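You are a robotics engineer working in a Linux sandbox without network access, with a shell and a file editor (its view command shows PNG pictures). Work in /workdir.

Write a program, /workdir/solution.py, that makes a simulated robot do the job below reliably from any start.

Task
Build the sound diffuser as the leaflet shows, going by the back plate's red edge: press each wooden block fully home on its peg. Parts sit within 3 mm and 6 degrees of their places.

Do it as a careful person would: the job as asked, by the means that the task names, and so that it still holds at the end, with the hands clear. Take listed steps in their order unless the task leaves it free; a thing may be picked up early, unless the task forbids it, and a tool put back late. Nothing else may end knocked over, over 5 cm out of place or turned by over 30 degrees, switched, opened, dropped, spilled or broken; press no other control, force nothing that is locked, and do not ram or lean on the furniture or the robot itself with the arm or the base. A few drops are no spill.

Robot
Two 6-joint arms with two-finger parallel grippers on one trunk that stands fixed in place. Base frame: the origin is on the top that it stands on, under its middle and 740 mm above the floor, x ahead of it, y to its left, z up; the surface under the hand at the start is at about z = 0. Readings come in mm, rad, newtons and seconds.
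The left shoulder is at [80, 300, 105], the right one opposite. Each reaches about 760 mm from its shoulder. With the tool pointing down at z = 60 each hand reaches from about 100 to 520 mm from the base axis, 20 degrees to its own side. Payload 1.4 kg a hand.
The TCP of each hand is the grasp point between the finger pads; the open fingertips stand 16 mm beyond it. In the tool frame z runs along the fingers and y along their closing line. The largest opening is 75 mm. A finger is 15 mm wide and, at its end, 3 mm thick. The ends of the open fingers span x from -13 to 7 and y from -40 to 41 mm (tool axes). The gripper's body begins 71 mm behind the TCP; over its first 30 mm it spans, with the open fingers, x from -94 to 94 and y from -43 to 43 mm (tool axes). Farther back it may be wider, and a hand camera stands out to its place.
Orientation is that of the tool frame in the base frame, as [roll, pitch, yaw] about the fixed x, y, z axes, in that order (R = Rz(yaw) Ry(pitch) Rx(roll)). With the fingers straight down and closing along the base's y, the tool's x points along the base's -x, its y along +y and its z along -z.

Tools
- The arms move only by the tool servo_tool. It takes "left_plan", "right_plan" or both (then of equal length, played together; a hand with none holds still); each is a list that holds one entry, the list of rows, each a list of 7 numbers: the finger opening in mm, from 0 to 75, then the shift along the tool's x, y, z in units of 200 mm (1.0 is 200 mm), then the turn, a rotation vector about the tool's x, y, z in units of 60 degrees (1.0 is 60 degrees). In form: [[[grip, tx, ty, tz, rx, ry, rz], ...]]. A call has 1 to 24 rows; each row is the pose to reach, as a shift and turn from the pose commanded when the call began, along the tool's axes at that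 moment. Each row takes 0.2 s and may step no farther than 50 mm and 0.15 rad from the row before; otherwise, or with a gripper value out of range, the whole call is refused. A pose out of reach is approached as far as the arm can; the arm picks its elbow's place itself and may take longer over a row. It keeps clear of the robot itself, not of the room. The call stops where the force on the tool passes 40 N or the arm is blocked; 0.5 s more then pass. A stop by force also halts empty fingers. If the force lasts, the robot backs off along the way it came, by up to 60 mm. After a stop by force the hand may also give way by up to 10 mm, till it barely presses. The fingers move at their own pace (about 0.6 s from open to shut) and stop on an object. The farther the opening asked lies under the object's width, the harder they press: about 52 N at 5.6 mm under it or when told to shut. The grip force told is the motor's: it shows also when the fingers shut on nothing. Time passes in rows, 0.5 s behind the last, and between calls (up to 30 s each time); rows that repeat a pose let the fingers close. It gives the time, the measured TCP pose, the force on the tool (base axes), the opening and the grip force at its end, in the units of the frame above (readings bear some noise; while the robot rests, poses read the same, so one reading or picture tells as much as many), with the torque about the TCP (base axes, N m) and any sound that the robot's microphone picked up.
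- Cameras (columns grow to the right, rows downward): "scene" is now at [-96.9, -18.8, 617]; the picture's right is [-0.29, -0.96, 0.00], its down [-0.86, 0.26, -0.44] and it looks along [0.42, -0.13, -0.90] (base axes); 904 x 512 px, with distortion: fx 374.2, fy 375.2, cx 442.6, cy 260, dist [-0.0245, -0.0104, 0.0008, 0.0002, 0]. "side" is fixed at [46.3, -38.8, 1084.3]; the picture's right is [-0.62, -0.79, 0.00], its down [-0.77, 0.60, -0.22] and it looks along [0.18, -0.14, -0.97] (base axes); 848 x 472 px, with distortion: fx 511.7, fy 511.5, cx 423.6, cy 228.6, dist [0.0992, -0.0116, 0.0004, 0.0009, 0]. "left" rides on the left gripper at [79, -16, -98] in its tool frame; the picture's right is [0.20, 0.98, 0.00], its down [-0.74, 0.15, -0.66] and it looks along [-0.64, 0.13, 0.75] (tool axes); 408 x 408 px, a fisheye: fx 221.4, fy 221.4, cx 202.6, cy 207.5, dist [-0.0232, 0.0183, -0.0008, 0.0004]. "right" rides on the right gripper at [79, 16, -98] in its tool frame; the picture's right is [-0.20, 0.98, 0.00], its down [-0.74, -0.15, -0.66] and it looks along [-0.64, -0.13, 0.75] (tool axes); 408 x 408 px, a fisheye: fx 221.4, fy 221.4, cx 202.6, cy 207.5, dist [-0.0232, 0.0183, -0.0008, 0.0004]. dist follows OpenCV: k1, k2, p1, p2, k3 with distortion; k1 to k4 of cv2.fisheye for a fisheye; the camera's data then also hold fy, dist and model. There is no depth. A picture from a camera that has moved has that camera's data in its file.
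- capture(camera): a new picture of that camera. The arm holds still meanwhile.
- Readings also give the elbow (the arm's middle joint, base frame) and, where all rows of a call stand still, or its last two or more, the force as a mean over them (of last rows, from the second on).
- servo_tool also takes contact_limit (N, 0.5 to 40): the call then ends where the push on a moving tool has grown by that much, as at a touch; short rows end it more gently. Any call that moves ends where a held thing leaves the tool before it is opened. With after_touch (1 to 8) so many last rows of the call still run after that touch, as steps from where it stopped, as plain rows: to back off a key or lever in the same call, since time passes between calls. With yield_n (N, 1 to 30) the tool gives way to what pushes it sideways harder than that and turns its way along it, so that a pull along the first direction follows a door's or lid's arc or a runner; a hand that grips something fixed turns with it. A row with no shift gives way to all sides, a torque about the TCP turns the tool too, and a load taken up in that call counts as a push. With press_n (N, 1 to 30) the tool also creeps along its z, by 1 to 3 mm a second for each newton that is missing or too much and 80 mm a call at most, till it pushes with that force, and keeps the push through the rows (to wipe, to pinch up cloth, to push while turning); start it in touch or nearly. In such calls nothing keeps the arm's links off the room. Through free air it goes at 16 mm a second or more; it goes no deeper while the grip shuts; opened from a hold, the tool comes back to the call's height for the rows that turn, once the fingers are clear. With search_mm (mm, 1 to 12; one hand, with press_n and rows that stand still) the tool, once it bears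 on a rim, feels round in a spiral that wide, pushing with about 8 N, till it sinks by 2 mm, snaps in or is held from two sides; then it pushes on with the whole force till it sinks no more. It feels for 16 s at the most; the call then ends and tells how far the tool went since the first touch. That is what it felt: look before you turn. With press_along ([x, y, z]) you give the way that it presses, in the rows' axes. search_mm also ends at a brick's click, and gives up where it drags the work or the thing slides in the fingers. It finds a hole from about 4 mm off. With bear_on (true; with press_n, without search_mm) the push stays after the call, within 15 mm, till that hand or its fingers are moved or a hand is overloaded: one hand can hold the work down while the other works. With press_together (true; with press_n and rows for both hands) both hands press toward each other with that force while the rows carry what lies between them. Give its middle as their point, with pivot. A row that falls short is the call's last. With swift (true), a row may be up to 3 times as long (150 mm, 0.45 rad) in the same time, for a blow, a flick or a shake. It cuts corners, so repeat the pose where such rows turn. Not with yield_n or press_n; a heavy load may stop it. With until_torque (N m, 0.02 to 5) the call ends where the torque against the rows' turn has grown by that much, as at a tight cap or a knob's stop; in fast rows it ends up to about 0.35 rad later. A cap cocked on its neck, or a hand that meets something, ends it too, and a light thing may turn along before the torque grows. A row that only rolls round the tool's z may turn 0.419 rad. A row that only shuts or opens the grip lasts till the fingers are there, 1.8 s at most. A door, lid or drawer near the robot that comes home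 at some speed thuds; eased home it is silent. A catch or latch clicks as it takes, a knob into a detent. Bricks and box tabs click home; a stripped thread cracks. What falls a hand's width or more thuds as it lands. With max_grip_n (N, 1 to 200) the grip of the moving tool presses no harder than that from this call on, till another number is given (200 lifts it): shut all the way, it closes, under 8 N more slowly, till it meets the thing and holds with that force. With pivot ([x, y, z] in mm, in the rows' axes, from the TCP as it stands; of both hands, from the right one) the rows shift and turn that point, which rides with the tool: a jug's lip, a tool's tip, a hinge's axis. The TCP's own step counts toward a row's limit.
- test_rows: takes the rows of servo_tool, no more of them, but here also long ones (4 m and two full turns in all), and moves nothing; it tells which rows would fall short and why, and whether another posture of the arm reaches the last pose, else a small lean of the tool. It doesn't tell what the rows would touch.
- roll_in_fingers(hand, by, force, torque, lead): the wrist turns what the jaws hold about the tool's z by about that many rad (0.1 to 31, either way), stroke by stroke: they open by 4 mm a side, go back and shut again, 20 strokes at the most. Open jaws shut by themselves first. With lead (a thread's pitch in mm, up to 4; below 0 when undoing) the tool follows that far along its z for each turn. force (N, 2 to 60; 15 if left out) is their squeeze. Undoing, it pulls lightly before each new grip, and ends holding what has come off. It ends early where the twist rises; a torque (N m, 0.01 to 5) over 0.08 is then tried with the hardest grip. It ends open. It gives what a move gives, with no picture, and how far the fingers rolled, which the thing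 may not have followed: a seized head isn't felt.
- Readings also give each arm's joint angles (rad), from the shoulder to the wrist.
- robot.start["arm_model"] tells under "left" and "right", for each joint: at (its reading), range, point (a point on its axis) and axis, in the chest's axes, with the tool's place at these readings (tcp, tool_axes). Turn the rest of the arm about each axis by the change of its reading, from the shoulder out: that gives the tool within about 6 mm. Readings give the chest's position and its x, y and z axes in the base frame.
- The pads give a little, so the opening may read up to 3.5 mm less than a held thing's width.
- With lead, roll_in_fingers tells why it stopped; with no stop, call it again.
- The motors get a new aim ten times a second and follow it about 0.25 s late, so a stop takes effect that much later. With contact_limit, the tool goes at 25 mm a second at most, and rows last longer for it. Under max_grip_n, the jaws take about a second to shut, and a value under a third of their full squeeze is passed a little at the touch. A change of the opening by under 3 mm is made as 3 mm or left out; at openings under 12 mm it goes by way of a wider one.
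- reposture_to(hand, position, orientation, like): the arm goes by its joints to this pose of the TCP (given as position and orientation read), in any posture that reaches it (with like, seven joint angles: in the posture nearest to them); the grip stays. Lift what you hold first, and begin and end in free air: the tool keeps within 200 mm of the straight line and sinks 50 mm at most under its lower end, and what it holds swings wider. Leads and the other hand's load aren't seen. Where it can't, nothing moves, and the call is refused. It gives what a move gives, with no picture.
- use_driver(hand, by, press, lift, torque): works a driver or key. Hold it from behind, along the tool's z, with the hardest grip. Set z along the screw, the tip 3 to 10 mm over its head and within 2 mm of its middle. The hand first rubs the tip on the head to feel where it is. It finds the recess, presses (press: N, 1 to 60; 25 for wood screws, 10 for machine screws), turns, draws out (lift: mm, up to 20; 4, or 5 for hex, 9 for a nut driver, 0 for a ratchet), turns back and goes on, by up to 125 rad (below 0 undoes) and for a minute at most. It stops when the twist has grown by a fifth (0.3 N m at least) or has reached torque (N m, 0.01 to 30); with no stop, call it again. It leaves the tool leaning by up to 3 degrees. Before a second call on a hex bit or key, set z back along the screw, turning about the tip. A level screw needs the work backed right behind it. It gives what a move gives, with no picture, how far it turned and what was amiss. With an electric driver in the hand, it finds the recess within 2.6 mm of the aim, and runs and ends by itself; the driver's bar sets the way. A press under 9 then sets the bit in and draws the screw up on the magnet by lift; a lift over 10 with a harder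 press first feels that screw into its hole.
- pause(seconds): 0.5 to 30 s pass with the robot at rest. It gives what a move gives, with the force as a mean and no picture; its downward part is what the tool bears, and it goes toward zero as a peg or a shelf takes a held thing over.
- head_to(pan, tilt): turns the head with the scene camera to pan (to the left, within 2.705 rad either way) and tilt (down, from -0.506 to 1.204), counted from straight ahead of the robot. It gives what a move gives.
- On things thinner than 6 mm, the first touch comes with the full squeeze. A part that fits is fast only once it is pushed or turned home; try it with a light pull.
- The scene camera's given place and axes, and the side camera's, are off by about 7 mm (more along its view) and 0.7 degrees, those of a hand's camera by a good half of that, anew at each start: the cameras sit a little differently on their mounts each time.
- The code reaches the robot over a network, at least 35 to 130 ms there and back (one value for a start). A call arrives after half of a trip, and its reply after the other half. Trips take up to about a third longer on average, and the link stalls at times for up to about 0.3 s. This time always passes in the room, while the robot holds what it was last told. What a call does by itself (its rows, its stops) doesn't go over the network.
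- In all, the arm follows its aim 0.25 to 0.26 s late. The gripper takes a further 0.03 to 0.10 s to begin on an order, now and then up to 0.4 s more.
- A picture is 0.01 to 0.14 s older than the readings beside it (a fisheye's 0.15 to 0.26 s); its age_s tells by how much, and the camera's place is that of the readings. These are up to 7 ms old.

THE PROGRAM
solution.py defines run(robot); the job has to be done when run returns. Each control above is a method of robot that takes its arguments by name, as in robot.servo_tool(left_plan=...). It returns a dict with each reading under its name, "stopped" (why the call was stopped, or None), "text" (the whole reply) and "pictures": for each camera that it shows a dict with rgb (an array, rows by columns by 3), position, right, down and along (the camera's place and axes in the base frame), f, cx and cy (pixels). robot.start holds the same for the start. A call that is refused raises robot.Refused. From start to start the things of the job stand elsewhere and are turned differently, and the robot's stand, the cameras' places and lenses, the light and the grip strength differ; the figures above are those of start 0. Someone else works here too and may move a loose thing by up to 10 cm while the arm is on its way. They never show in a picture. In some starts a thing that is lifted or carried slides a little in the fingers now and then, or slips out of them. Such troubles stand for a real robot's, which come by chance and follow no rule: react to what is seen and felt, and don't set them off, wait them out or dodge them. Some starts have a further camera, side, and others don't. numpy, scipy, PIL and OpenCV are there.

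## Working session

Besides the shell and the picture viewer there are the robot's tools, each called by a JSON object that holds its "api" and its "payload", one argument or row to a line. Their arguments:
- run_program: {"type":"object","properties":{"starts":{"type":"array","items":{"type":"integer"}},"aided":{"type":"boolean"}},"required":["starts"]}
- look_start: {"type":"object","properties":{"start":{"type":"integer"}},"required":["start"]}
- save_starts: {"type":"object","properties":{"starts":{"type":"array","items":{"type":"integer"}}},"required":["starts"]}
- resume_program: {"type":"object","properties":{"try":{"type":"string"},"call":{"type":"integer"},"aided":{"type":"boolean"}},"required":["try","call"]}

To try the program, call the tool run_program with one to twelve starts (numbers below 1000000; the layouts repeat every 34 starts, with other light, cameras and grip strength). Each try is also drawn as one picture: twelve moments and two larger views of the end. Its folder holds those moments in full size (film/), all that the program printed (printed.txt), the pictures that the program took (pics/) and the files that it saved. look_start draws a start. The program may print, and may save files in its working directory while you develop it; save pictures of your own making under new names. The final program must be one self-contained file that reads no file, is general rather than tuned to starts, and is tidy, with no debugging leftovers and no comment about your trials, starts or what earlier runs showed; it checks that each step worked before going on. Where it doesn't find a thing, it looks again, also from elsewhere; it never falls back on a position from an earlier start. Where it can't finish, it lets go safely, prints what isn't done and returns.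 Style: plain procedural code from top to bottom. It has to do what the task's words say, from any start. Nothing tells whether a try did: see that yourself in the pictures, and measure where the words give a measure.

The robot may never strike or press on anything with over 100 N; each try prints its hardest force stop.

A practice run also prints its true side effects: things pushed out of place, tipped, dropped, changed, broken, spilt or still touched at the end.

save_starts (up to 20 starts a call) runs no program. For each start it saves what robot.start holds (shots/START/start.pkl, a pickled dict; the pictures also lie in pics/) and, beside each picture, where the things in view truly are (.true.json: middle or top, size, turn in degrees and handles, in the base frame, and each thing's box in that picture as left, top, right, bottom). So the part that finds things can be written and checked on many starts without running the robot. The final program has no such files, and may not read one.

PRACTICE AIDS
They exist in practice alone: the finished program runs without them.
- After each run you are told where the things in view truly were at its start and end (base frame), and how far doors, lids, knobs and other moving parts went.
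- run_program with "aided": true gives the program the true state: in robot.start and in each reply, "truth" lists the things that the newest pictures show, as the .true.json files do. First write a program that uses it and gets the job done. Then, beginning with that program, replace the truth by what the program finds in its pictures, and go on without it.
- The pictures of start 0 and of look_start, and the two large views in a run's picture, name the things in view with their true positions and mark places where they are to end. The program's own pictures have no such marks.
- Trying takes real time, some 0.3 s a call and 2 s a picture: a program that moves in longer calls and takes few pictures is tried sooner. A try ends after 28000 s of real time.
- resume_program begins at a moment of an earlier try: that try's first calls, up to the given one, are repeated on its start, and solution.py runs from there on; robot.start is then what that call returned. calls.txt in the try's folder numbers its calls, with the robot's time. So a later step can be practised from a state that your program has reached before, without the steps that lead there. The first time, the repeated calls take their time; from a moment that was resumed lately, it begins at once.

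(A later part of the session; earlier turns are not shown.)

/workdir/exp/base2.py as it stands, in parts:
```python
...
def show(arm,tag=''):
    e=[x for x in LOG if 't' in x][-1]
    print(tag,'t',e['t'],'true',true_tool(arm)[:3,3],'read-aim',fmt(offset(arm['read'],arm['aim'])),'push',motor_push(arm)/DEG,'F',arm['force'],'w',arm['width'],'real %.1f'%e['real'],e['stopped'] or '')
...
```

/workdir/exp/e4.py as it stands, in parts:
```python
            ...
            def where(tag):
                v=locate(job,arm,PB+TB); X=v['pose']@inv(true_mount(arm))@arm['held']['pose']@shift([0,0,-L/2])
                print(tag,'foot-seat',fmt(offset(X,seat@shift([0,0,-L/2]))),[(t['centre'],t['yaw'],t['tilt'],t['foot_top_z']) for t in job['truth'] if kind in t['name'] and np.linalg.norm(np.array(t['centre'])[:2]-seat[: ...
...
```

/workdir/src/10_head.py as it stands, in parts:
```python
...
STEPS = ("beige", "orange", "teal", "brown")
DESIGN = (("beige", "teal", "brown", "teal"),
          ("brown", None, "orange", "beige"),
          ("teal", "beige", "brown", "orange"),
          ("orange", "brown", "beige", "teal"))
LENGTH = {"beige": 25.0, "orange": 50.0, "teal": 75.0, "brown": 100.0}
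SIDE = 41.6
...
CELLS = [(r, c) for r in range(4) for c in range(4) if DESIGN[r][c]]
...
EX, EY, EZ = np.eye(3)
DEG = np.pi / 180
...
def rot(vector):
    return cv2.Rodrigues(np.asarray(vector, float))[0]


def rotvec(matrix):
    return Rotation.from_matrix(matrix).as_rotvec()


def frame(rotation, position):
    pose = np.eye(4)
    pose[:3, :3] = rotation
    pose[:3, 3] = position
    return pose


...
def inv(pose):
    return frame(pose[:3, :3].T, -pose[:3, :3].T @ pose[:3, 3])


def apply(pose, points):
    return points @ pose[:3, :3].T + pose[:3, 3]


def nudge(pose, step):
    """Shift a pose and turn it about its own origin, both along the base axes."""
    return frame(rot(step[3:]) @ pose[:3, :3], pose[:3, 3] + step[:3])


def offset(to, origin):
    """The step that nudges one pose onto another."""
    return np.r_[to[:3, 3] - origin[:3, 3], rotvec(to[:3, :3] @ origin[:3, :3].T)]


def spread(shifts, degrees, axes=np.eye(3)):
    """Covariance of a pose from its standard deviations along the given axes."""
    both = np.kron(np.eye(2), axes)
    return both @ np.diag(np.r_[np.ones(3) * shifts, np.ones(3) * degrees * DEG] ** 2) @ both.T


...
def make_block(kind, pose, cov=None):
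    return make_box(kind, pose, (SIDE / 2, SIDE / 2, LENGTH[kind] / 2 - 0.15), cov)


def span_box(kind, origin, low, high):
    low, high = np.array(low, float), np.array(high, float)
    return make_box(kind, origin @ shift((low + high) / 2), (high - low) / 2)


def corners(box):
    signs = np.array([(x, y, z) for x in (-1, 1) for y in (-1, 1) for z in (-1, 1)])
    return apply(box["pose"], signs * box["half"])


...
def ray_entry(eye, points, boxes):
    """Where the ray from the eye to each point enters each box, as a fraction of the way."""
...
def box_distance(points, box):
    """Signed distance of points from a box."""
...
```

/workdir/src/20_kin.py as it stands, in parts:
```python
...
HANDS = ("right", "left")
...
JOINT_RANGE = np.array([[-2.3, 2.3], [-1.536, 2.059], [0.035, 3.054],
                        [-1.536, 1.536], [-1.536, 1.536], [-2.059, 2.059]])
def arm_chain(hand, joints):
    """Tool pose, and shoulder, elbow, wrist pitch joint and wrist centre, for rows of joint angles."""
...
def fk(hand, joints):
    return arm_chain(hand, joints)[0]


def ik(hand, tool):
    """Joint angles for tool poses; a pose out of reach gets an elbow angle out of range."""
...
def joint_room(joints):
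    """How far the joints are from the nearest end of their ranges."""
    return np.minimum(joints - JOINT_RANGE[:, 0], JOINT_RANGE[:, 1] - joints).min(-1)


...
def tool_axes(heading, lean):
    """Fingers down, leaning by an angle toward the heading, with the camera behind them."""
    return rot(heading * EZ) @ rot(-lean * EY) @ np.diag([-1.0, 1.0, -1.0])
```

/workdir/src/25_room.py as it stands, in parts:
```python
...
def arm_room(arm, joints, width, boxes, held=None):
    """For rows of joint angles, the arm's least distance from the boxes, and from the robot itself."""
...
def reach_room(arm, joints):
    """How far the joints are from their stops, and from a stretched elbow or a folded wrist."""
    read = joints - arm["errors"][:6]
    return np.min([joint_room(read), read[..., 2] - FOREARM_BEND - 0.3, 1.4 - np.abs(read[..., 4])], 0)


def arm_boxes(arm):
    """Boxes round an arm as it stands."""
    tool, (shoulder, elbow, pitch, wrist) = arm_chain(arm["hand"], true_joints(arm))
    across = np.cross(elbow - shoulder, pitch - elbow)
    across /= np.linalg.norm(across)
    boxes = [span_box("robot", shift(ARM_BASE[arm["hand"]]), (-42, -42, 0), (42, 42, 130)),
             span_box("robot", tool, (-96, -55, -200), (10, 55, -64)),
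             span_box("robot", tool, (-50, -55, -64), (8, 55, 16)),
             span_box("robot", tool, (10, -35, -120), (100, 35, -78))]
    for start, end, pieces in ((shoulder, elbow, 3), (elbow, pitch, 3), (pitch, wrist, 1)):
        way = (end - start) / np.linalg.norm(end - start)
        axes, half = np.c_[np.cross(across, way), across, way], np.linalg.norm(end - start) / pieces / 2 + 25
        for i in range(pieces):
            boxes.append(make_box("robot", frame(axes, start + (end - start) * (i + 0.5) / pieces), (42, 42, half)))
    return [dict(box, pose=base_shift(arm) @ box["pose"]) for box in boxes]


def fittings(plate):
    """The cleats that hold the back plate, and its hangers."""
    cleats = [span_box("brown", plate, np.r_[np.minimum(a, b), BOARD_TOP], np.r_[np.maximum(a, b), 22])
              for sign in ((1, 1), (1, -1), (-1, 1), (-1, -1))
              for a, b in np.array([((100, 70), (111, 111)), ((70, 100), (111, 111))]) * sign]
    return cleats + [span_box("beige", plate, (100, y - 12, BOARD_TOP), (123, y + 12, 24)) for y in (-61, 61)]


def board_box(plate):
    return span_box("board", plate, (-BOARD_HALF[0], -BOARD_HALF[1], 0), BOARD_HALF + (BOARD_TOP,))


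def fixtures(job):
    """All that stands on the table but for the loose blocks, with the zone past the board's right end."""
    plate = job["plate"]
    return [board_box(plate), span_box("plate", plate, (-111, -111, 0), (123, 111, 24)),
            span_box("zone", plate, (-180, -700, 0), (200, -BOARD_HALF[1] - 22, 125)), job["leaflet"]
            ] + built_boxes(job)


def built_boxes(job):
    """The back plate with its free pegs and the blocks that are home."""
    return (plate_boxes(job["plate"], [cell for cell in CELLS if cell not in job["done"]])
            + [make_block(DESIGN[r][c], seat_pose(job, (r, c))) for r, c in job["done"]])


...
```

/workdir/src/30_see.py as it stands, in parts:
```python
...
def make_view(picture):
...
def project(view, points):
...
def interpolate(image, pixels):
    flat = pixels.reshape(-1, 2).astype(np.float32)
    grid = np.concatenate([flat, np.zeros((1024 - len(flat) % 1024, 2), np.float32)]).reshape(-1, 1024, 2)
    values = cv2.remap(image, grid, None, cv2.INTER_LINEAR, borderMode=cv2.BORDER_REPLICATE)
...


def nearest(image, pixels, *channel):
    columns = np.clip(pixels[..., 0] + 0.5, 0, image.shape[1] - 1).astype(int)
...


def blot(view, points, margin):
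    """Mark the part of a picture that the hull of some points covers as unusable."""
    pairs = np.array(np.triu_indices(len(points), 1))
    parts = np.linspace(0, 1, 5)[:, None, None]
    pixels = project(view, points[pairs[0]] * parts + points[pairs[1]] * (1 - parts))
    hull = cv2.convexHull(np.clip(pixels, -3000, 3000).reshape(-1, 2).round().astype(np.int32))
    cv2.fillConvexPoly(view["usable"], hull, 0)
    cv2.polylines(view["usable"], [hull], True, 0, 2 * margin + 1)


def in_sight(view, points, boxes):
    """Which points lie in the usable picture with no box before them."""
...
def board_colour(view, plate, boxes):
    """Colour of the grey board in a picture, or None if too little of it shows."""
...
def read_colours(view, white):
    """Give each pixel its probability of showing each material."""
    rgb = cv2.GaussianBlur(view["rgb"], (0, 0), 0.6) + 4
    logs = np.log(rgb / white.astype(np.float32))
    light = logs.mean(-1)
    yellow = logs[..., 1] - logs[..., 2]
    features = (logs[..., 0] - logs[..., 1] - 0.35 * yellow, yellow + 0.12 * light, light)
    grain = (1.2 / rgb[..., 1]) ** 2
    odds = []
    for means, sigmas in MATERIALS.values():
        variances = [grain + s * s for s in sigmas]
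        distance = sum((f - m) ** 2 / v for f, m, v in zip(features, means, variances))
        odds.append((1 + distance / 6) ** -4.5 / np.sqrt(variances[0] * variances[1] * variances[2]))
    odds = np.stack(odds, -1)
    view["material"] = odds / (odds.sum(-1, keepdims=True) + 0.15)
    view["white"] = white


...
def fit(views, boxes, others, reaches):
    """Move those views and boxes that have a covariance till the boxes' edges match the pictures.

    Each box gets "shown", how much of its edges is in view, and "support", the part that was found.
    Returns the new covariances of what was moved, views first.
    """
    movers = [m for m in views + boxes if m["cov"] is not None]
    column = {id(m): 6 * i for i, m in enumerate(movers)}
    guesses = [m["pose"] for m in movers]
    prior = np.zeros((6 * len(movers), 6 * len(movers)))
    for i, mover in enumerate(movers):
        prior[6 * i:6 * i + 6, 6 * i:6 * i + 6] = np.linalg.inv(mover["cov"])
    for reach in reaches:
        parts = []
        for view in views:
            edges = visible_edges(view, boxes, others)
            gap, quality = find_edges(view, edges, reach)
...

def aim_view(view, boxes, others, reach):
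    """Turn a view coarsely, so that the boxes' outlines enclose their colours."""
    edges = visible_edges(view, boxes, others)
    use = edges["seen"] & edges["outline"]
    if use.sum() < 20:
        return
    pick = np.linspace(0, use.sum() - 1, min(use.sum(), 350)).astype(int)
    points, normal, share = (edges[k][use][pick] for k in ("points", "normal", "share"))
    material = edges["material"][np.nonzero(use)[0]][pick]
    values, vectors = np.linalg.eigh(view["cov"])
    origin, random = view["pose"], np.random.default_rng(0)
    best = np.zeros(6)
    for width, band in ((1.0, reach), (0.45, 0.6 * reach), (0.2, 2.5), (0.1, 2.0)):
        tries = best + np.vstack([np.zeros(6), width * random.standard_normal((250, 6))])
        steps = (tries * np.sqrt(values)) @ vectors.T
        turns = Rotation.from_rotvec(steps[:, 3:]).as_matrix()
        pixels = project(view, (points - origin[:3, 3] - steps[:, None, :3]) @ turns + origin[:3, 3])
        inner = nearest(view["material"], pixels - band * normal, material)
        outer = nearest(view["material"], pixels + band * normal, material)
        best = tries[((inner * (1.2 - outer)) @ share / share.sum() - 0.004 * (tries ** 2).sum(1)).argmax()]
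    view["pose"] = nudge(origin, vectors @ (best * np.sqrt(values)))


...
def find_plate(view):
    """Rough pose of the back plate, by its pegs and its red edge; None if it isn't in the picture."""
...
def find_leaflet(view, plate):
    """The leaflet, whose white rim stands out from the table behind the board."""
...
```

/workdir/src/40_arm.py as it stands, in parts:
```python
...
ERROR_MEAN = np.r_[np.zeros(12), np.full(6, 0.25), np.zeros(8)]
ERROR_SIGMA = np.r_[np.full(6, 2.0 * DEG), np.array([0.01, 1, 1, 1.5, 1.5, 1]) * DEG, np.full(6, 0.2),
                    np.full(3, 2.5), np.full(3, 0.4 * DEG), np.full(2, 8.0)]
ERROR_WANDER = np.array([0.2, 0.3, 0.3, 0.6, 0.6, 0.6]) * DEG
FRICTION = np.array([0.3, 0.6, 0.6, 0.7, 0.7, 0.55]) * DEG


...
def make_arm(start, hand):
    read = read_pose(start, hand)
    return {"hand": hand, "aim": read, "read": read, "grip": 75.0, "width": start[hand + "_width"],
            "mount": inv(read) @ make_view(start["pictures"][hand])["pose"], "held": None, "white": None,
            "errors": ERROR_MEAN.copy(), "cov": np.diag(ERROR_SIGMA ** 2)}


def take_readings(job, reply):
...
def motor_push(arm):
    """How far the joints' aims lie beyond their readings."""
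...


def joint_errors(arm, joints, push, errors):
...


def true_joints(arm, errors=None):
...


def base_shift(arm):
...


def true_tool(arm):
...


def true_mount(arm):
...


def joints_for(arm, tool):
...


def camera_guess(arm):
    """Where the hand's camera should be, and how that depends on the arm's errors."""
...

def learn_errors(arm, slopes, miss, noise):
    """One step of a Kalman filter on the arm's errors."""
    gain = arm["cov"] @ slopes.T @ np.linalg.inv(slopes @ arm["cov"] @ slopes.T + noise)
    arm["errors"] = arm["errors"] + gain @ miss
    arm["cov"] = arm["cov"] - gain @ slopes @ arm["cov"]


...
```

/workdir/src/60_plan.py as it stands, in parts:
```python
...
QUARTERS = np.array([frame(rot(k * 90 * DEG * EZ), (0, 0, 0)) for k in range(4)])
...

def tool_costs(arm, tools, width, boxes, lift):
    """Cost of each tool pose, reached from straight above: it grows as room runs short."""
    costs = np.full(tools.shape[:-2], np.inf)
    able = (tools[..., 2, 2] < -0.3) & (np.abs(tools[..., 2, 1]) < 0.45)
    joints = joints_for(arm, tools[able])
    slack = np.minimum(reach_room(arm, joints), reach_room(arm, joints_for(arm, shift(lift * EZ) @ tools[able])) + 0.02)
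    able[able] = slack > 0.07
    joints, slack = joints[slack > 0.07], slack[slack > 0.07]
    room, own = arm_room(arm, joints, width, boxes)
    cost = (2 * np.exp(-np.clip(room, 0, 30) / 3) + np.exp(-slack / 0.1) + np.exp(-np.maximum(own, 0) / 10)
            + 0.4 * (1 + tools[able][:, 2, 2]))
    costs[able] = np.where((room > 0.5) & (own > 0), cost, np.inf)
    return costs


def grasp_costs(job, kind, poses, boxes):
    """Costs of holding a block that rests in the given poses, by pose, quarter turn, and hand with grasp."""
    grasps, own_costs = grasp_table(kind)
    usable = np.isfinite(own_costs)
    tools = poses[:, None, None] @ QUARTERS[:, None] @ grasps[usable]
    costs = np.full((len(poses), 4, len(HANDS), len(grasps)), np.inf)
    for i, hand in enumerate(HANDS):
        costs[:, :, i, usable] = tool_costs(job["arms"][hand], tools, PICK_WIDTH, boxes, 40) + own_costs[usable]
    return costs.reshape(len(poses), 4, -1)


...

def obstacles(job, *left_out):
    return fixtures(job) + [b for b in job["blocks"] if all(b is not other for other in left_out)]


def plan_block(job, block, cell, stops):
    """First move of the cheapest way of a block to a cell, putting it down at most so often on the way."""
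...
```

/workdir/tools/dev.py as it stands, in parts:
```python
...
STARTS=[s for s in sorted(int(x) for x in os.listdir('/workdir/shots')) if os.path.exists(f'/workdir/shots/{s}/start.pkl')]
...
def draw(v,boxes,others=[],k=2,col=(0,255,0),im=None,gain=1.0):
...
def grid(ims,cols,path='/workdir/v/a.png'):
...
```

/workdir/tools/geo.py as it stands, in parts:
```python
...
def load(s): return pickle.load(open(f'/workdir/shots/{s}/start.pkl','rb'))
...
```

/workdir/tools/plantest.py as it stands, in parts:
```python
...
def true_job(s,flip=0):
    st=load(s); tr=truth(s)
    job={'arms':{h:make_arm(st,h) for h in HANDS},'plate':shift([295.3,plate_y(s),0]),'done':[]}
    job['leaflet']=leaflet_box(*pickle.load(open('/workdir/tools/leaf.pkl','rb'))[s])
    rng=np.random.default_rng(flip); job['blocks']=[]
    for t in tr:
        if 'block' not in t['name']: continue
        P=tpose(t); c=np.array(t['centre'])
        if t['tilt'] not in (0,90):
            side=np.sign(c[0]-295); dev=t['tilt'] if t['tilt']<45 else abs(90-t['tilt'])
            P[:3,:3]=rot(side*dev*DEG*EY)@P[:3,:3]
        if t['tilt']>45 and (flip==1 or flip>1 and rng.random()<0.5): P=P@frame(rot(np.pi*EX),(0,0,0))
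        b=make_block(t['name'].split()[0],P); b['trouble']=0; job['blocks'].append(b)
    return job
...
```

```bash
cd /workdir && python3 - <<'E'
p='/workdir/src/25_room.py'; s=open(p).read()
s=s.replace('''def arm_boxes(arm):
    """Boxes round an arm as it stands."""
    tool, (shoulder, elbow, pitch, wrist) = arm_chain(arm["hand"], true_joints(arm))''','''def arm_boxes(arm, joints):
    """Boxes round an arm: its foot, three for the hand, then its limbs."""
    tool, (shoulder, elbow, pitch, wrist) = arm_chain(arm["hand"], joints)''')
s=s.replace("(start + (end - start) * (i + 0.5) / pieces), (42, 42, half))","XX")
s=s.replace("frame(axes, start + (end - start) * (i + 0.5) / pieces), (42, 42, half)))","frame(axes, start + (end - start) * (i + 0.5) / pieces), (42, 46, half)))")
open(p,'w').write(s)
p='/workdir/src/30_see.py'; s=open(p).read()
s=s.replace('''    guesses = [m["pose"] for m in movers]''','''    guesses = [m.pop("guess", m["pose"]) for m in movers]''')
s=s.replace('''def blot(view, points, margin):
    """Mark the part of a picture that the hull of some points covers as unusable."""
    pairs = np.array(np.triu_indices(len(points), 1))
    parts = np.linspace(0, 1, 5)[:, None, None]
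    pixels = project(view, points[pairs[0]] * parts + points[pairs[1]] * (1 - parts))
    hull = cv2.convexHull(np.clip(pixels, -3000, 3000).reshape(-1, 2).round().astype(np.int32))
    cv2.fillConvexPoly(view["usable"], hull, 0)
    cv2.polylines(view["usable"], [hull], True, 0, 2 * margin + 1)
''','''def paint(image, view, points, value, margin):
    """Fill the part of a picture that the hull of some points covers."""
    pairs = np.array(np.triu_indices(len(points), 1))
    parts = np.linspace(0, 1, 5)[:, None, None]
    points = (points[pairs[0]] * parts + points[pairs[1]] * (1 - parts)).reshape(-1, 3)
    points = points[(points - view["pose"][:3, 3]) @ view["pose"][:3, 2] > 15]
    if len(points):
        hull = cv2.convexHull(np.clip(project(view, points), -3000, 3000).round().astype(np.int32))
        cv2.fillConvexPoly(image, hull, value)
        if margin:
            cv2.polylines(image, [hull], True, value, 2 * margin)
    return image


def blot(view, points, margin):
    paint(view["usable"], view, points, 0, margin)
''')
s=s.replace('''def aim_view(view, boxes, others, reach):''','''def aim_view(view, boxes, others, reach, count=250):''')
s=s.replace("random.standard_normal((250, 6))","random.standard_normal((count, 6))")
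open(p,'w').write(s)

p='/workdir/src/40_arm.py'; s=open(p).read()
s=s.replace("np.full(2, 8.0)]","np.full(2, 11.0)]")
s=s.replace('''"errors": ERROR_MEAN.copy(), "cov": np.diag(ERROR_SIGMA ** 2)}''','''"errors": ERROR_MEAN.copy(), "cov": np.diag(ERROR_SIGMA ** 2), "friction": np.array([FRICTION, FRICTION]),
            "parked": ik(hand, PARKED[hand]), "way": np.zeros(6)}''')
s=s.replace('''FRICTION = np.array([0.3, 0.6, 0.6, 0.7, 0.7, 0.55]) * DEG
''','''FRICTION = np.array([0.35, 0.7, 0.6, 0.8, 0.8, 0.55]) * DEG
PARKED = {"left": frame(tool_axes(20 * DEG, 25 * DEG), (310, 390, 200)),
          "right": frame(tool_axes(-85 * DEG, 25 * DEG), (83, -565, 200))}
''')
a=s.index("def learn_errors"); 
s=s[:a]+'''def learn_errors(arm, slopes, miss, prior, posterior):
    """Update the arm's errors from a miss and its covariances before and after it was measured."""
    gain = arm["cov"] @ slopes.T @ np.linalg.inv(prior)
    arm["errors"] = arm["errors"] + gain @ miss
    arm["cov"] = arm["cov"] - gain @ (prior - posterior) @ gain.T


def aims_along(arm, path):
    """The poses to command so that the joints follow a path in spite of errors and friction."""
    here, push, aims = true_joints(arm), np.clip(motor_push(arm), -2 * DEG, 2 * DEG), []
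    arm["way"] = np.zeros(6)
    for joints in path:
        way = np.sign(joints - here) * (np.abs(joints - here) > 0.08 * DEG)
        needed = np.maximum(np.where(way > 0, *arm["friction"]), np.minimum(way * push, 1.6 * DEG))
        push, here = np.where(way != 0, way * needed, push), np.where(way != 0, joints, here)
        arm["way"] = np.where(way != 0, way, arm["way"])
        aim = here - joint_errors(arm, here, push, arm["errors"]) + push
        aims.append(fk(arm["hand"], np.clip(aim, JOINT_RANGE[:, 0], JOINT_RANGE[:, 1])))
    return aims


def between(start, end, stride, angle):
    """Poses along the straight way between two poses, without the first."""
    step = offset(end, start)
    count = int(max(np.linalg.norm(step[:3]) / stride, np.linalg.norm(step[3:]) / angle)) + 1
    return [nudge(start, step * (i + 1) / count) for i in range(count - 1)] + [end]


def as_rows(arm, poses):
    steps = [inv(arm["aim"]) @ pose for pose in poses]
    rows = [[float(arm["grip"])] + (s[:3, 3] / 200).tolist() + (rotvec(s[:3, :3]) / (60 * DEG)).tolist() for s in steps]
    return {arm["hand"] + "_plan": [rows]}


def play(job, arm, aims):
    """Send poses to the arm as rows. Returns the last reply."""
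    poses = [arm["aim"]]
    for aim in aims:
        poses += between(poses[-1], aim, 48, 0.145)
    for first in range(1, len(poses), 24):
        reply = take_readings(job, job["robot"].servo_tool(**as_rows(arm, poses[first:first + 24])))
        arm["aim"] = arm["read"] if reply["stopped"] else poses[first:first + 24][-1]
        if reply["stopped"]:
            break
    return reply


def follow(job, arm, path, rest):
    """Move the joints along a path and wait for some rows. Tells whether the arm went unhindered."""
    before = ik(arm["hand"], arm["read"])
    reply = play(job, arm, aims_along(arm, list(path) + [path[-1]] * rest))
    needed = arm["way"] * motor_push(arm)
    slid = (np.abs(ik(arm["hand"], arm["read"]) - before) > 0.1 * DEG) & (np.abs(needed) < 1.8 * DEG)
    if rest > 1 and not reply["stopped"]:
        arm["friction"] += 0.5 * (needed - arm["friction"]) * slid * (arm["way"] == [[1], [-1]])
    return not reply["stopped"]


def glide(job, arm, tool, stride=20.0, rest=2):
    """Move the tool in a straight line."""
    path = joints_for(arm, np.array(between(true_tool(arm), tool, stride, 0.1)))
    return joint_room(path).min() > -0.1 and follow(job, arm, path, rest)


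def set_grip(job, arm, width):
    arm["grip"] = width
    return play(job, arm, [arm["aim"]])


def retake_aim(job, arm):
    """Give the motors their aim anew where it is no longer what the rows have added up to."""
    if np.abs(motor_push(arm)).max() > 2.2 * DEG or arm["aim"] is arm["read"]:
        pose = arm["read"].copy()
        try:
            take_readings(job, job["robot"].reposture_to(
                hand=arm["hand"], position=pose[:3, 3].tolist(),
                orientation=Rotation.from_matrix(pose[:3, :3]).as_euler("xyz").tolist()))
        except job["robot"].Refused:
            pass
        arm["aim"] = pose


def other_arm(job, arm):
    return job["arms"][HANDS[1 - HANDS.index(arm["hand"])]]


def find_route(job, arm, goal, boxes):
    """Rows of joint angles from here to the goal that keep clear of the boxes; None if there are none."""
    start = true_joints(arm)
    blend = np.array([np.interp(np.linspace(0, 1, 41), (0, 0.25, 0.75, 1), k) for k in np.eye(4)]).T
    knots = start + np.outer((0, 0.25, 0.75, 1), goal - start)
    limits = JOINT_RANGE + arm["errors"][:6, None] + (0.06, -0.06)
    for width, count in ((0, 1), (1, 50), (0.6, 40), (0.35, 30), (1.3, 90), (0.7, 60), (0.35, 60)):
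        tries = np.tile(knots, (count, 1, 1))
        noise = job["random"].standard_normal((count - 1, 3, 6)) * (0.15, 0.2, 0.2, 0.25, 0.2, 0.2)
        tries[1:, 1:3] += width * (noise[:, :1] + 0.7 * noise[:, 1:] - (0, 0.12, 0.1, 0.1, 0, 0)
                                   + job["random"].normal(0, 0.12, (count - 1, 2, 1)) * (goal - start))
        tries[:, 1:3] = np.clip(tries[:, 1:3], limits[:, 0], limits[:, 1])
        paths = (blend @ tries).reshape(-1, 6)
        room, own = arm_room(arm, paths, max(arm["width"], 42), boxes, arm["held"])
        spare = np.minimum(np.minimum(room, own + 12), 400 * reach_room(arm, paths) + 10).reshape(count, -1)
        wanted = np.minimum(np.minimum(spare[0, 0], spare[0, -1]), 22) - 2
        lack = np.maximum(np.minimum(28, np.minimum(spare[0, 0] + 2 * np.arange(41), spare[0, -1] + 2 * np.arange(41)[::-1])) - spare, 0)
        length = np.linalg.norm(np.diff(tries, axis=1), axis=2).sum(1)
        best = (length + 0.3 * lack.max(1) + lack.mean(1)).argmin()
        knots = tries[best]
        if lack[best].max() < 6 and spare[best].min() > wanted and width < 1:
            break
    if spare[best].min() < min(wanted, 8):
        return None
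    path = [start]
    for a, b in zip(knots, knots[1:]):
        tools = fk(arm["hand"], np.linspace(a, b, 9))
        steps = np.array([offset(q, p) for p, q in zip(tools, tools[1:])])
        count = int(8 * max(np.linalg.norm(steps[:, :3], axis=1).max() / 42, np.linalg.norm(steps[:, 3:], axis=1).max() / 0.13)) + 1
        path += list(np.linspace(a, b, count + 1)[1:])
    return path[1:]


def travel(job, arm, tool, rest=3):
    """Take the tool through free air to a pose. Tells whether it got there."""
    retake_aim(job, arm)
    idle = other_arm(job, arm)
    path = find_route(job, arm, joints_for(arm, tool), obstacles(job) + arm_boxes(idle, true_joints(idle)))
    return path is not None and follow(job, arm, path, rest)


def park(job, arm):
    pose = base_shift(arm) @ PARKED[arm["hand"]]
    return np.linalg.norm(true_tool(arm)[:3, 3] - pose[:3, 3]) < 30 or travel(job, arm, pose, 1)
'''
open(p,'w').write(s)

p='/workdir/src/60_plan.py'; s=open(p).read()
s=s.replace('''def tool_costs(arm, tools, width, boxes, lift):
    """Cost of each tool pose, reached from straight above: it grows as room runs short."""
''','''def tool_costs(job, arm, tools, width, boxes, lift):
    """Cost of each tool pose, reached from straight above: it grows as room runs short."""
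    idle = other_arm(job, arm)
    boxes = boxes + [dict(box, half=box["half"] + 10) for box in arm_boxes(idle, idle["parked"])]
''')
s=s.replace('tool_costs(job["arms"][hand]','tool_costs(job, job["arms"][hand]')
s=s.replace('''def obstacles(job, *left_out):
    return fixtures(job) + [b for b in job["blocks"] if all(b is not other for other in left_out)]


''','')
open(p,'w').write(s)
p='/workdir/src/25_room.py'; s=open(p).read()
s=s.replace('''def built_boxes(job):''','''def obstacles(job, left_out=None):
    """What the arms have to keep clear of; until the blocks are found, that is all they might fill."""
    if not job["surveyed"]:
        return fixtures(job) + [span_box("zone", job["plate"], (-160, -400, 0), (160, 400, 115))]
    return fixtures(job) + [b for b in job["blocks"] if b is not left_out]


def built_boxes(job):''')
open(p,'w').write(s)
p='/workdir/tools/plantest.py'; s=open(p).read()
s=s.replace("'done':[]}","'done':[],'surveyed':True,'random':np.random.default_rng(0)}")
open(p,'w').write(s)
E
cat > src/50_look.py <<'E'
# ---------------------------------------------------------------- looking

FINGER_HULL = np.array([(6, 0, 16), (-8, 0, 16), (6, 3, 16), (6, 24, -58), (6, 24, -75), (6, 0, -75),
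                        (-56, 0, -70), (-56, 24, -70)], float)
BODY_HULL = corners(span_box("robot", np.eye(4), (-60, -60, -150), (8, 60, -66)))
FLIP = frame(rot(np.pi * EX), (0, 0, 0))


def mean_support(boxes):
    return sum(b["support"] * b["shown"] for b in boxes) / (sum(b["shown"] for b in boxes) + 10)


def blot_fingers(view, width):
    for side in (1, -1):
        blot(view, (FINGER_HULL + (0, width / 2, 0)) * (1, side, 1), 5)


def scene_view(job):
    """A picture from the head, placed by the back plate; None if that isn't in it."""
    view = make_view(job["robot"].capture(camera="scene")["pictures"]["scene"])
    for arm in job["arms"].values():
        for box in arm_boxes(arm, true_joints(arm)):
            blot(view, corners(box), 2)
    if job["plate"] is None:
        job["plate"] = find_plate(view)
    if job["plate"] is None:
        return None
    built = built_boxes(job)
    white = board_colour(view, job["plate"], built)
    if white is None:
        return None
    read_colours(view, white)
    view["cov"] = spread(9, 0.9)
    aim_view(view, built, [], 5, 500)
    view["cov"] = fit([view], built, [], (4, 2.5, 1.5))[0]
    return view


def hand_view(job, arm):
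    """A picture from a hand, in the tool's frame. A held block is measured in it."""
    view = make_view(job["robot"].capture(camera=arm["hand"])["pictures"][arm["hand"]])
    arm["read"] = view["pose"] @ inv(arm["mount"])
    view["pose"] = true_mount(arm)
    blot(view, BODY_HULL, 5)
    if arm["white"] is not None:
        read_colours(view, arm["white"])
    if arm["held"] is not None:
        measure_held(arm, view)
        blot(view, corners(arm["held"]), 3)
    blot_fingers(view, arm["width"])
    return view


def measure_held(arm, view):
    held = arm["held"]
    held["cov"] = spread(5, (3, 6, 3))
    fit([view], [held], [], (6, 4, 2.5, 1.5))
    note_socket(view, held, [])


def look(job, arm, loose=True):
    """Correct the arm's errors, and the places of the loose blocks, by a picture from its hand.

    Returns the view, or None if the picture doesn't match what should be there.
    """
    view = hand_view(job, arm)
    guess, slopes = camera_guess(arm)
    prior = slopes @ arm["cov"] @ slopes.T + spread(0.3, 0.08)
    view["pose"], idle = guess, other_arm(job, arm)
    for box in arm_boxes(idle, true_joints(idle)):
        blot(view, corners(box), 2)
    own = arm_boxes(arm, true_joints(arm))
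    others = own[:1] + own[4:7] + ([] if loose else job["blocks"])
    if arm["white"] is None:
        white = board_colour(view, job["plate"], built_boxes(job) + job["blocks"])
        read_colours(view, view["rgb"].mean((0, 1)) if white is None else white)
    for doubt, reach, count in ((1, 4, 150), (2, 7, 1200), (8, 7, 1200))[arm["white"] is None:]:
        built, blocks = built_boxes(job), [dict(b) for b in job["blocks"] if loose]
        view.update(pose=guess, cov=doubt * prior + spread(1, 0.2))
        aim_view(view, built + blocks, others, reach, count)
        view.update(guess=guess, cov=doubt * prior)
        posterior, *block_covs = fit([view], built + blocks, others, (5, 3, 2, 1.5))
        if mean_support(built + blocks) > 0.45:
            break
    else:
        return None
    arm["cov"] *= doubt
    learn_errors(arm, slopes, offset(view["pose"], guess), doubt * prior, posterior)
    view["cov"] = posterior
    if arm["white"] is None:
        arm["white"] = board_colour(view, job["plate"], built + blocks)
    for box in own[:1] + own[4:7]:
        blot(view, corners(box), 2)
    for block, seen, cov in zip(job["blocks"], blocks, block_covs):
        block["shown"], block["support"] = seen["shown"], seen["support"]
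        if seen["support"] > 0.4:
            block["pose"], block["cov"] = seen["pose"], cov + spread((1, 1, 0.2), (0.2, 0.2, 1))
            note_socket(view, block, built + [b for b in job["blocks"] if b is not block])
    return view


def end_faces(block):
    """Middles and normals of a block's socket end and top."""
    normals = np.array([-1, 1])[:, None] * block["pose"][:3, 2]
    return block["pose"][:3, 3] + normals * block["half"][2], normals


def note_socket(view, block, others):
    """Add what a picture tells about which end has the dark socket; the block's z is turned to suit."""
    square = np.array([(x, y, 0) for x in (-1, 0, 1) for y in (-1, 0, 1)]) @ block["pose"][:3, :3].T
    for sign, middle, normal in zip((1, -1), *end_faces(block)):
        way = view["pose"][:3, 3] - middle
        size = (way @ normal) / (way @ way) * view["focal"][0] * SIDE
        points = middle + np.vstack([3.5 * square, 14.5 * np.delete(square, 4, 0)])
        seen = in_sight(view, points, others)
        if size > 7 and seen[:9].all() and seen[9:].sum() > 4:
            light = np.log(interpolate(view["rgb"], project(view, points)).mean(1) + 4)
            darker = np.median(light[9:][seen[9:]]) - np.median(light[:9])
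            block["socket"] += sign * np.clip((darker - 0.15) / 0.15, -0.8, 1.5) * min((size - 5) / 12, 1.5)
    if block["socket"] < 0:
        block["pose"], block["socket"] = block["pose"] @ FLIP, -block["socket"]


def sight_quality(view, points, normals):
    way = view["pose"][:3, 3] - points
    distance = np.linalg.norm(way, axis=-1)
    return np.clip((way * normals).sum(-1) / distance - 0.15, 0, 0.6) * np.minimum(view["focal"][0] / distance, 1.2) ** 2


def find_lookout(job, arm, points, normals, weights):
    """A free tool pose from which the hand's camera sees the points well, and its worth."""
    joints = job["random"].uniform((-1.8, -1.1, 0.7, -0.3, -1.1, -1.9), (1.8, 1.2, 2.7, 1.4, 1.1, 1.9), (20000, 6))
    tools = fk(arm["hand"], joints)
    able = (np.abs(tools[:, 2, 3] - 175) < 75) & (tools[:, 2, 2] < -0.5) & (reach_room(arm, joints) > 0.12)
    able &= (np.abs(tools[:, 0, 3] - 270) < 200) & (np.abs(tools[:, 1, 3] - job["plate"][1, 3]) < 430)
    joints, tools = joints[able], base_shift(arm) @ tools[able]
    idle = other_arm(job, arm)
    room, own = arm_room(arm, joints, arm["grip"], obstacles(job) + arm_boxes(idle, idle["parked"]))
    joints, tools = (a[(room > (45 if arm["white"] is None else 30)) & (own > 20)] for a in (joints, tools))
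    lens = dict(make_view(job["robot"].start["pictures"][arm["hand"]]), pose=true_mount(arm))
    blot(lens, BODY_HULL, 15)
    blot_fingers(lens, arm["grip"])
    lens["usable"] = cv2.erode(lens["usable"], np.ones((25, 25)))
    known = built_boxes(job) + job["blocks"]
    marks = np.array([box["pose"][:3, 3] + box["half"][2] * EZ for box in known])
    local = (np.vstack([points, marks]) - tools[:, None, :3, 3]) @ tools[:, :3, :3]
    framed = nearest(lens["usable"], project(lens, local))
    worth = np.array([weights * sight_quality(dict(lens, pose=tool @ lens["pose"]), points, normals) for tool in tools])
    worth = worth * framed[:, :len(points)] * np.minimum(framed[:, len(points):].sum(1, keepdims=True) / 8, 1) ** 2
    best = (0, None)
    for i in np.argsort(-worth.sum(1))[:40]:
        own = arm_boxes(arm, joints[i])
        clear = ray_entry((tools[i] @ lens["pose"])[:3, 3], points + 2 * normals, known + own[:1] + own[4:7]).min(1) > 1
        best = max(best, (worth[i] @ clear, tools[i]), key=lambda pair: pair[0])
    return best


def search_points(job):
    """Places where a loose block may be, weighted by how likely that is."""
    x, y = np.meshgrid(np.arange(-225, 200, 35.0), np.arange(-385, 460, 35.0))
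    on_board = (np.abs(x) < 180) & (np.abs(y) < 360) & (np.abs(y) > 120)
    return apply(job["plate"], np.c_[x.ravel(), y.ravel(), np.full(x.size, 35)]), np.where(on_board, 1, 0.2).ravel()


def next_lookout(job, arm, views):
    """Look from a hand at what the views so far have shown least. Returns the views with the new one."""
    points, weights = search_points(job)
    normals = np.tile(EZ, (len(points), 1))
    seen = sum(sight_quality(v, points, normals) * in_sight(v, points, built_boxes(job) + job["blocks"]) for v in views)
    tool = find_lookout(job, arm, points, normals, weights / (0.15 + seen) ** 2)[1]
    view = look(job, arm) if tool is not None and park(job, other_arm(job, arm)) and travel(job, arm, tool) else None
    return views + [view] if view else views
E
cat > src/45_find.py <<'E'
# ---------------------------------------------------------------- finding loose blocks

FLOOR_ORIGIN, FLOOR_STEP, FLOOR_SHAPE = np.array([-100.0, -800.0]), 4.0, (200, 340)


def lattice(count):
    """Points on the surface of a cube."""
    steps = np.linspace(-1, 1, count)
    points = np.array([(x, y, z) for x in steps for y in steps for z in steps])
    return points[np.abs(points).max(1) == 1]


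def floor_heights(boxes):
    """A map of how high things stand."""
    places = FLOOR_ORIGIN + FLOOR_STEP * np.indices(FLOOR_SHAPE).reshape(2, -1).T
    heights = np.zeros(len(places))
    for box in boxes:
        near = np.abs(places - box["pose"][:2, 3]).max(1) < np.linalg.norm(box["half"])
        entry = ray_entry(box["pose"][:3, 3] * (1, 1, 0) + 1e5 * EZ, np.c_[places[near], np.zeros(near.sum())], [box])
        heights[near] = np.maximum(heights[near], 1e5 * (1 - entry[:, 0]) - 0.2)
    return heights.reshape(FLOOR_SHAPE)


def set_down(kind, places, turns, floor):
    """Middles of blocks that are lowered onto the floor at the places, turned as given."""
    half = np.array([SIDE, SIDE, LENGTH[kind]]) / 2
    points = (lattice(4) * half) @ turns.transpose(0, 2, 1)
    below = nearest(floor, ((places[:, None] + 0.85 * points[..., :2] - FLOOR_ORIGIN) / FLOOR_STEP)[..., ::-1])
    return np.c_[places, (below - points[..., 2]).max(1)]


def colour_gains(view, boxes):
    """For each pixel and kind, how far it speaks for a block that isn't among the boxes."""
    covered = np.zeros((len(STEPS),) + view["usable"].shape, np.uint8)
    for box in boxes:
        if box["kind"] in STEPS:
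            paint(covered[STEPS.index(box["kind"])], view, corners(box), 1, 1)
    colours, taken = view["material"][..., :len(STEPS)], covered.any(0)[..., None]
    fresh = colours * (1 - covered.transpose(1, 2, 0)) * np.where(taken, 0.5, 1)
    gains = 1.3 * fresh - 0.3 * fresh.sum(-1, keepdims=True) - (1 - colours.sum(-1, keepdims=True)) * ~taken
    return (gains * view["usable"][..., None]).astype(np.float32)


def colour_scores(views, kind, middles, turns, inset, floor):
    """How well blocks of a kind would fit the colours, less a little for standing high."""
    half = np.array([SIDE, SIDE, LENGTH[kind]]) / 2
    points = middles[:, None] + (lattice(3) * (half - inset)) @ turns.transpose(0, 2, 1)
    score = sum(nearest(v["gains"], project(v, points), STEPS.index(kind)).mean(1) for v in views)
    flat = half[np.abs(turns[:, 2]).argmax(1)] + nearest(floor, ((middles[:, :2] - FLOOR_ORIGIN) / FLOOR_STEP)[..., ::-1])
    return score - 0.02 * np.clip(middles[:, 2] - flat, -3, 40)


def rough_poses(job, views, kind, floor, count):
    """The poses, all different, in which a block of a kind fits the colours best."""
    x, y = np.meshgrid(np.arange(-270, 260, 6.0), np.arange(-400, 520, 6.0))
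    places = apply(job["plate"], np.c_[x.ravel(), y.ravel(), 0 * x.ravel()])[:, :2]
    ground = nearest(floor, ((places - FLOOR_ORIGIN) / FLOOR_STEP)[..., ::-1])
    middles, turns = [], []
    for height, tip, yaws in ((LENGTH[kind] / 2, 0, range(0, 90, 15)), (SIDE / 2, 90, range(0, 180, 15))):
        points = np.c_[places, ground + height][:, None] + 10 * lattice(2)
        hint = sum(nearest(v["gains"], project(v, points), STEPS.index(kind)).mean(1) for v in views)
        likely = places[[i for i in np.argsort(-hint)[:250] if hint[i] > 0.25]]
        for yaw in yaws:
            turns.append(np.tile(rot(yaw * DEG * EZ) @ rot(tip * DEG * EY), (len(likely), 1, 1)))
            middles.append(set_down(kind, likely, turns[-1], floor))
    middles, turns, poses = np.concatenate(middles), np.concatenate(turns), []
    scores = colour_scores(views, kind, middles, turns, 4, floor)
    while len(poses) < count and len(scores) and scores.max() > 0.15:
        middle, turn = middles[scores.argmax()], turns[scores.argmax()]
        scores[(np.linalg.norm(middles - middle, axis=1) < 20) & (np.abs(turns[:, :, 2] @ turn[:, 2]) > 0.75)] = 0
        for reach in (4.0, 2.5, 1.5):
            steps = np.vstack([np.zeros(5), reach * job["random"].standard_normal((120, 5))])
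            steps[60:, 2:4] = 0
            tries = Rotation.from_rotvec(steps[:, 2:] * (3, 3, 2) * DEG).as_matrix() @ turn
            spots = set_down(kind, middle[:2] + steps[:, :2], tries, floor)
            best = colour_scores(views, kind, spots, tries, 2, floor).argmax()
            middle, turn = spots[best], tries[best]
        poses.append(frame(turn, middle))
    return poses


def level_block(block, floor):
    """Set a block that lies nearly flat on the floor quite flat, and sure to stay so."""
    axes, middle = block["pose"][:3, :3], block["pose"][:3, 3]
    axis = np.abs(axes[2]).argmax()
    lean = np.cross(axes[:, axis] * np.sign(axes[2, axis]), EZ)
    level = rot(lean) @ axes
    rest = set_down(block["kind"], middle[None, :2], level[None], floor)[0]
    under = nearest(floor, ((middle[:2] - FLOOR_ORIGIN) / FLOOR_STEP)[::-1])
    if np.linalg.norm(lean) < 0.09 and abs(rest[2] - middle[2]) < 4 and rest[2] - under < block["half"][axis] + 1:
        block["pose"], block["cov"] = frame(level, rest), spread((3, 3, 0.5), (0.5, 0.5, 4))


def rate_block(views, block, known, floor):
    """Fit a block to the views, and rate it by the colour that it explains and the edges that are found."""
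    for reaches in ((4, 2.5), (2, 1.5)):
        block["cov"] = spread((3, 3, 2), (4, 4, 4))
        level_block(block, floor)
        fit(views, [block], known, reaches)
    area = 0
    for view in views:
        inside = paint(np.zeros_like(view["usable"]), view, corners(block), 1, 0) > 0
        scale = np.linalg.norm(block["pose"][:3, 3] - view["pose"][:3, 3]) / view["focal"][0]
        area += view["gains"][inside, STEPS.index(block["kind"])].sum() * scale ** 2
    overlap = -min(box_distance(apply(block["pose"], lattice(5) * block["half"]), box).min() for box in known)
    return area / (SIDE * (SIDE + 0.6 * LENGTH[block["kind"]])) * block["support"] * (overlap < 7)


def find_blocks(job, views):
    """The loose blocks that the views show."""
    views = [dict(view, cov=None, usable=view["usable"].copy()) for view in views]
    known = built_boxes(job) + fittings(job["plate"])
    floor = floor_heights(known + [board_box(job["plate"])])
    for view in views:
        paint(view["usable"], view, corners(dict(job["leaflet"], half=job["leaflet"]["half"] * (0.01, 1, 0.6))), 0, 0)
    missing = [DESIGN[r][c] for r, c in CELLS if (r, c) not in job["done"]]
    blocks = []
    for least in (0.6, 0.15):
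        for kind in ("teal", "orange", "brown", "beige"):
            while kind in missing:
                for view in views:
                    view["gains"] = colour_gains(view, known + blocks)
                tries = [make_block(kind, pose) for pose in rough_poses(job, views, kind, floor, 5)]
                ratings = [rate_block(views, block, known + blocks, floor) for block in tries]
                if max(ratings + [0]) < least:
                    break
                block = dict(tries[np.argmax(ratings)], trouble=0, socket=0, rating=max(ratings))
                blocks.append(block)
                missing.remove(kind)
                floor = np.maximum(floor, floor_heights([block]))
    return blocks
E
cat > tools/findtest.py <<'E'
exec(open('/workdir/tools/plantest.py').read().split("if __name__")[0])
class R0:
    def __init__(s,st): s.start=st
    def capture(s,camera): return s.start
def compare(blocks,TB,D):
    out=[]; used=set()
    for t in TB:
        c=[(np.linalg.norm(apply(D,b['pose'][:3,3])-t['pose'][:3,3]),i) for i,b in enumerate(blocks) if b['kind']==t['kind']]
        if not c or min(c)[0]>15: out.append(('miss',t,None)); continue
        b=blocks[min(c)[1]]; used.add(min(c)[1]); P=D@b['pose']
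        ang=min(np.linalg.norm(rotvec((P@F@Q)[:3,:3].T@t['pose'][:3,:3])) for Q in QUARTERS for F in (np.eye(4),FLIP))/DEG
        out.append(('ok',t,b,min(c)[0],ang))
    return out,[b for i,b in enumerate(blocks) if i not in used]
if __name__=='__main__':
  ims=[]
  for s in ([int(x) for x in sys.argv[1:]] or STARTS):
    st=load(s); tj=true_job(s); job={'robot':R0(st),'arms':{h:make_arm(st,h) for h in HANDS},'plate':None,'done':[],'random':np.random.default_rng(0),'blocks':[]}
    v=scene_view(job); job['leaflet']=find_leaflet(v,job['plate'])[0]; t0=time.time()
    B=find_blocks(job,[v]); D=tj['plate']@inv(job['plate']); res,extra=compare(B,tj['blocks'],D)
    print(s,'%.1fs'%(time.time()-t0),'found',len(B),'miss',[(r[1]['kind'][:2],*r[1]['pose'][:2,3].astype(int).tolist()) for r in res if r[0]=='miss'],'\n    false',[(b['kind'][:2],*apply(D,b['pose'][:3,3]).astype(int).tolist(),round(b['rating'],2)) for b in extra],
      'off',[(r[1]['kind'][:2],*r[1]['pose'][:2,3].astype(int).tolist(),round(r[3]),round(r[4]),round(r[2]['rating'],2)) for r in res if r[0]=='ok' and (r[3]>5 or r[4]>7)],'med %.1f %.1f'%tuple(np.median([r[3:] for r in res if r[0]=='ok'],0)),flush=True)
    ims.append(draw(v,B,k=2)[100:760,300:1400])
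  grid(ims[:4],2)
E
export OMP_NUM_THREADS=1; python3 tools/findtest.py 0 1 2 3 2>&1 | sed 's/np.float64//g'
```

```text
0 2.0s found 14 miss [('br', 290, -474), ('or', 193, -487)] 
    false [('br', 237, -444, 61, (0.36))] off [('te', 193, -409, 9, 44, (0.35))] med 0.6 0.6
1 1.4s found 7 miss [('or', 369, -395), ('be', 269, -329), ('be', 197, -327), ('br', 232, -423), ('br', 330, -486), ('or', 193, -487), ('be', 372, 19), ('be', 425, -325), ('te', 146, -407)] 
    false [('be', 552, 4, 12, (0.27))] off [('te', 180, 10, 1, 38, (1.12)), ('te', 417, 142, 3, 71, (1.62)), ('br', 195, 169, 9, 9, (0.43))] med 2.1 5.5
2 1.9s found 13 miss [('br', 271, -489), ('or', 177, -475), ('te', 193, -409)] 
    false [('br', 294, -502, 32, (0.44))] off [('or', 403, -447, 7, 90, (0.7)), ('or', 105, 97, 1, 90, (1.12))] med 1.0 1.1
3 1.3s found 6 miss [('or', 374, -426), ('be', 269, -329), ('be', 150, -272), ('br', 259, -404), ('br', 287, -482), ('or', 193, -487), ('be', 404, -9), ('be', 390, -314), ('te', 193, -409)] 
    false [] off [('te', 404, 56, 1, 47, (1.05))] med 1.1 1.4
```

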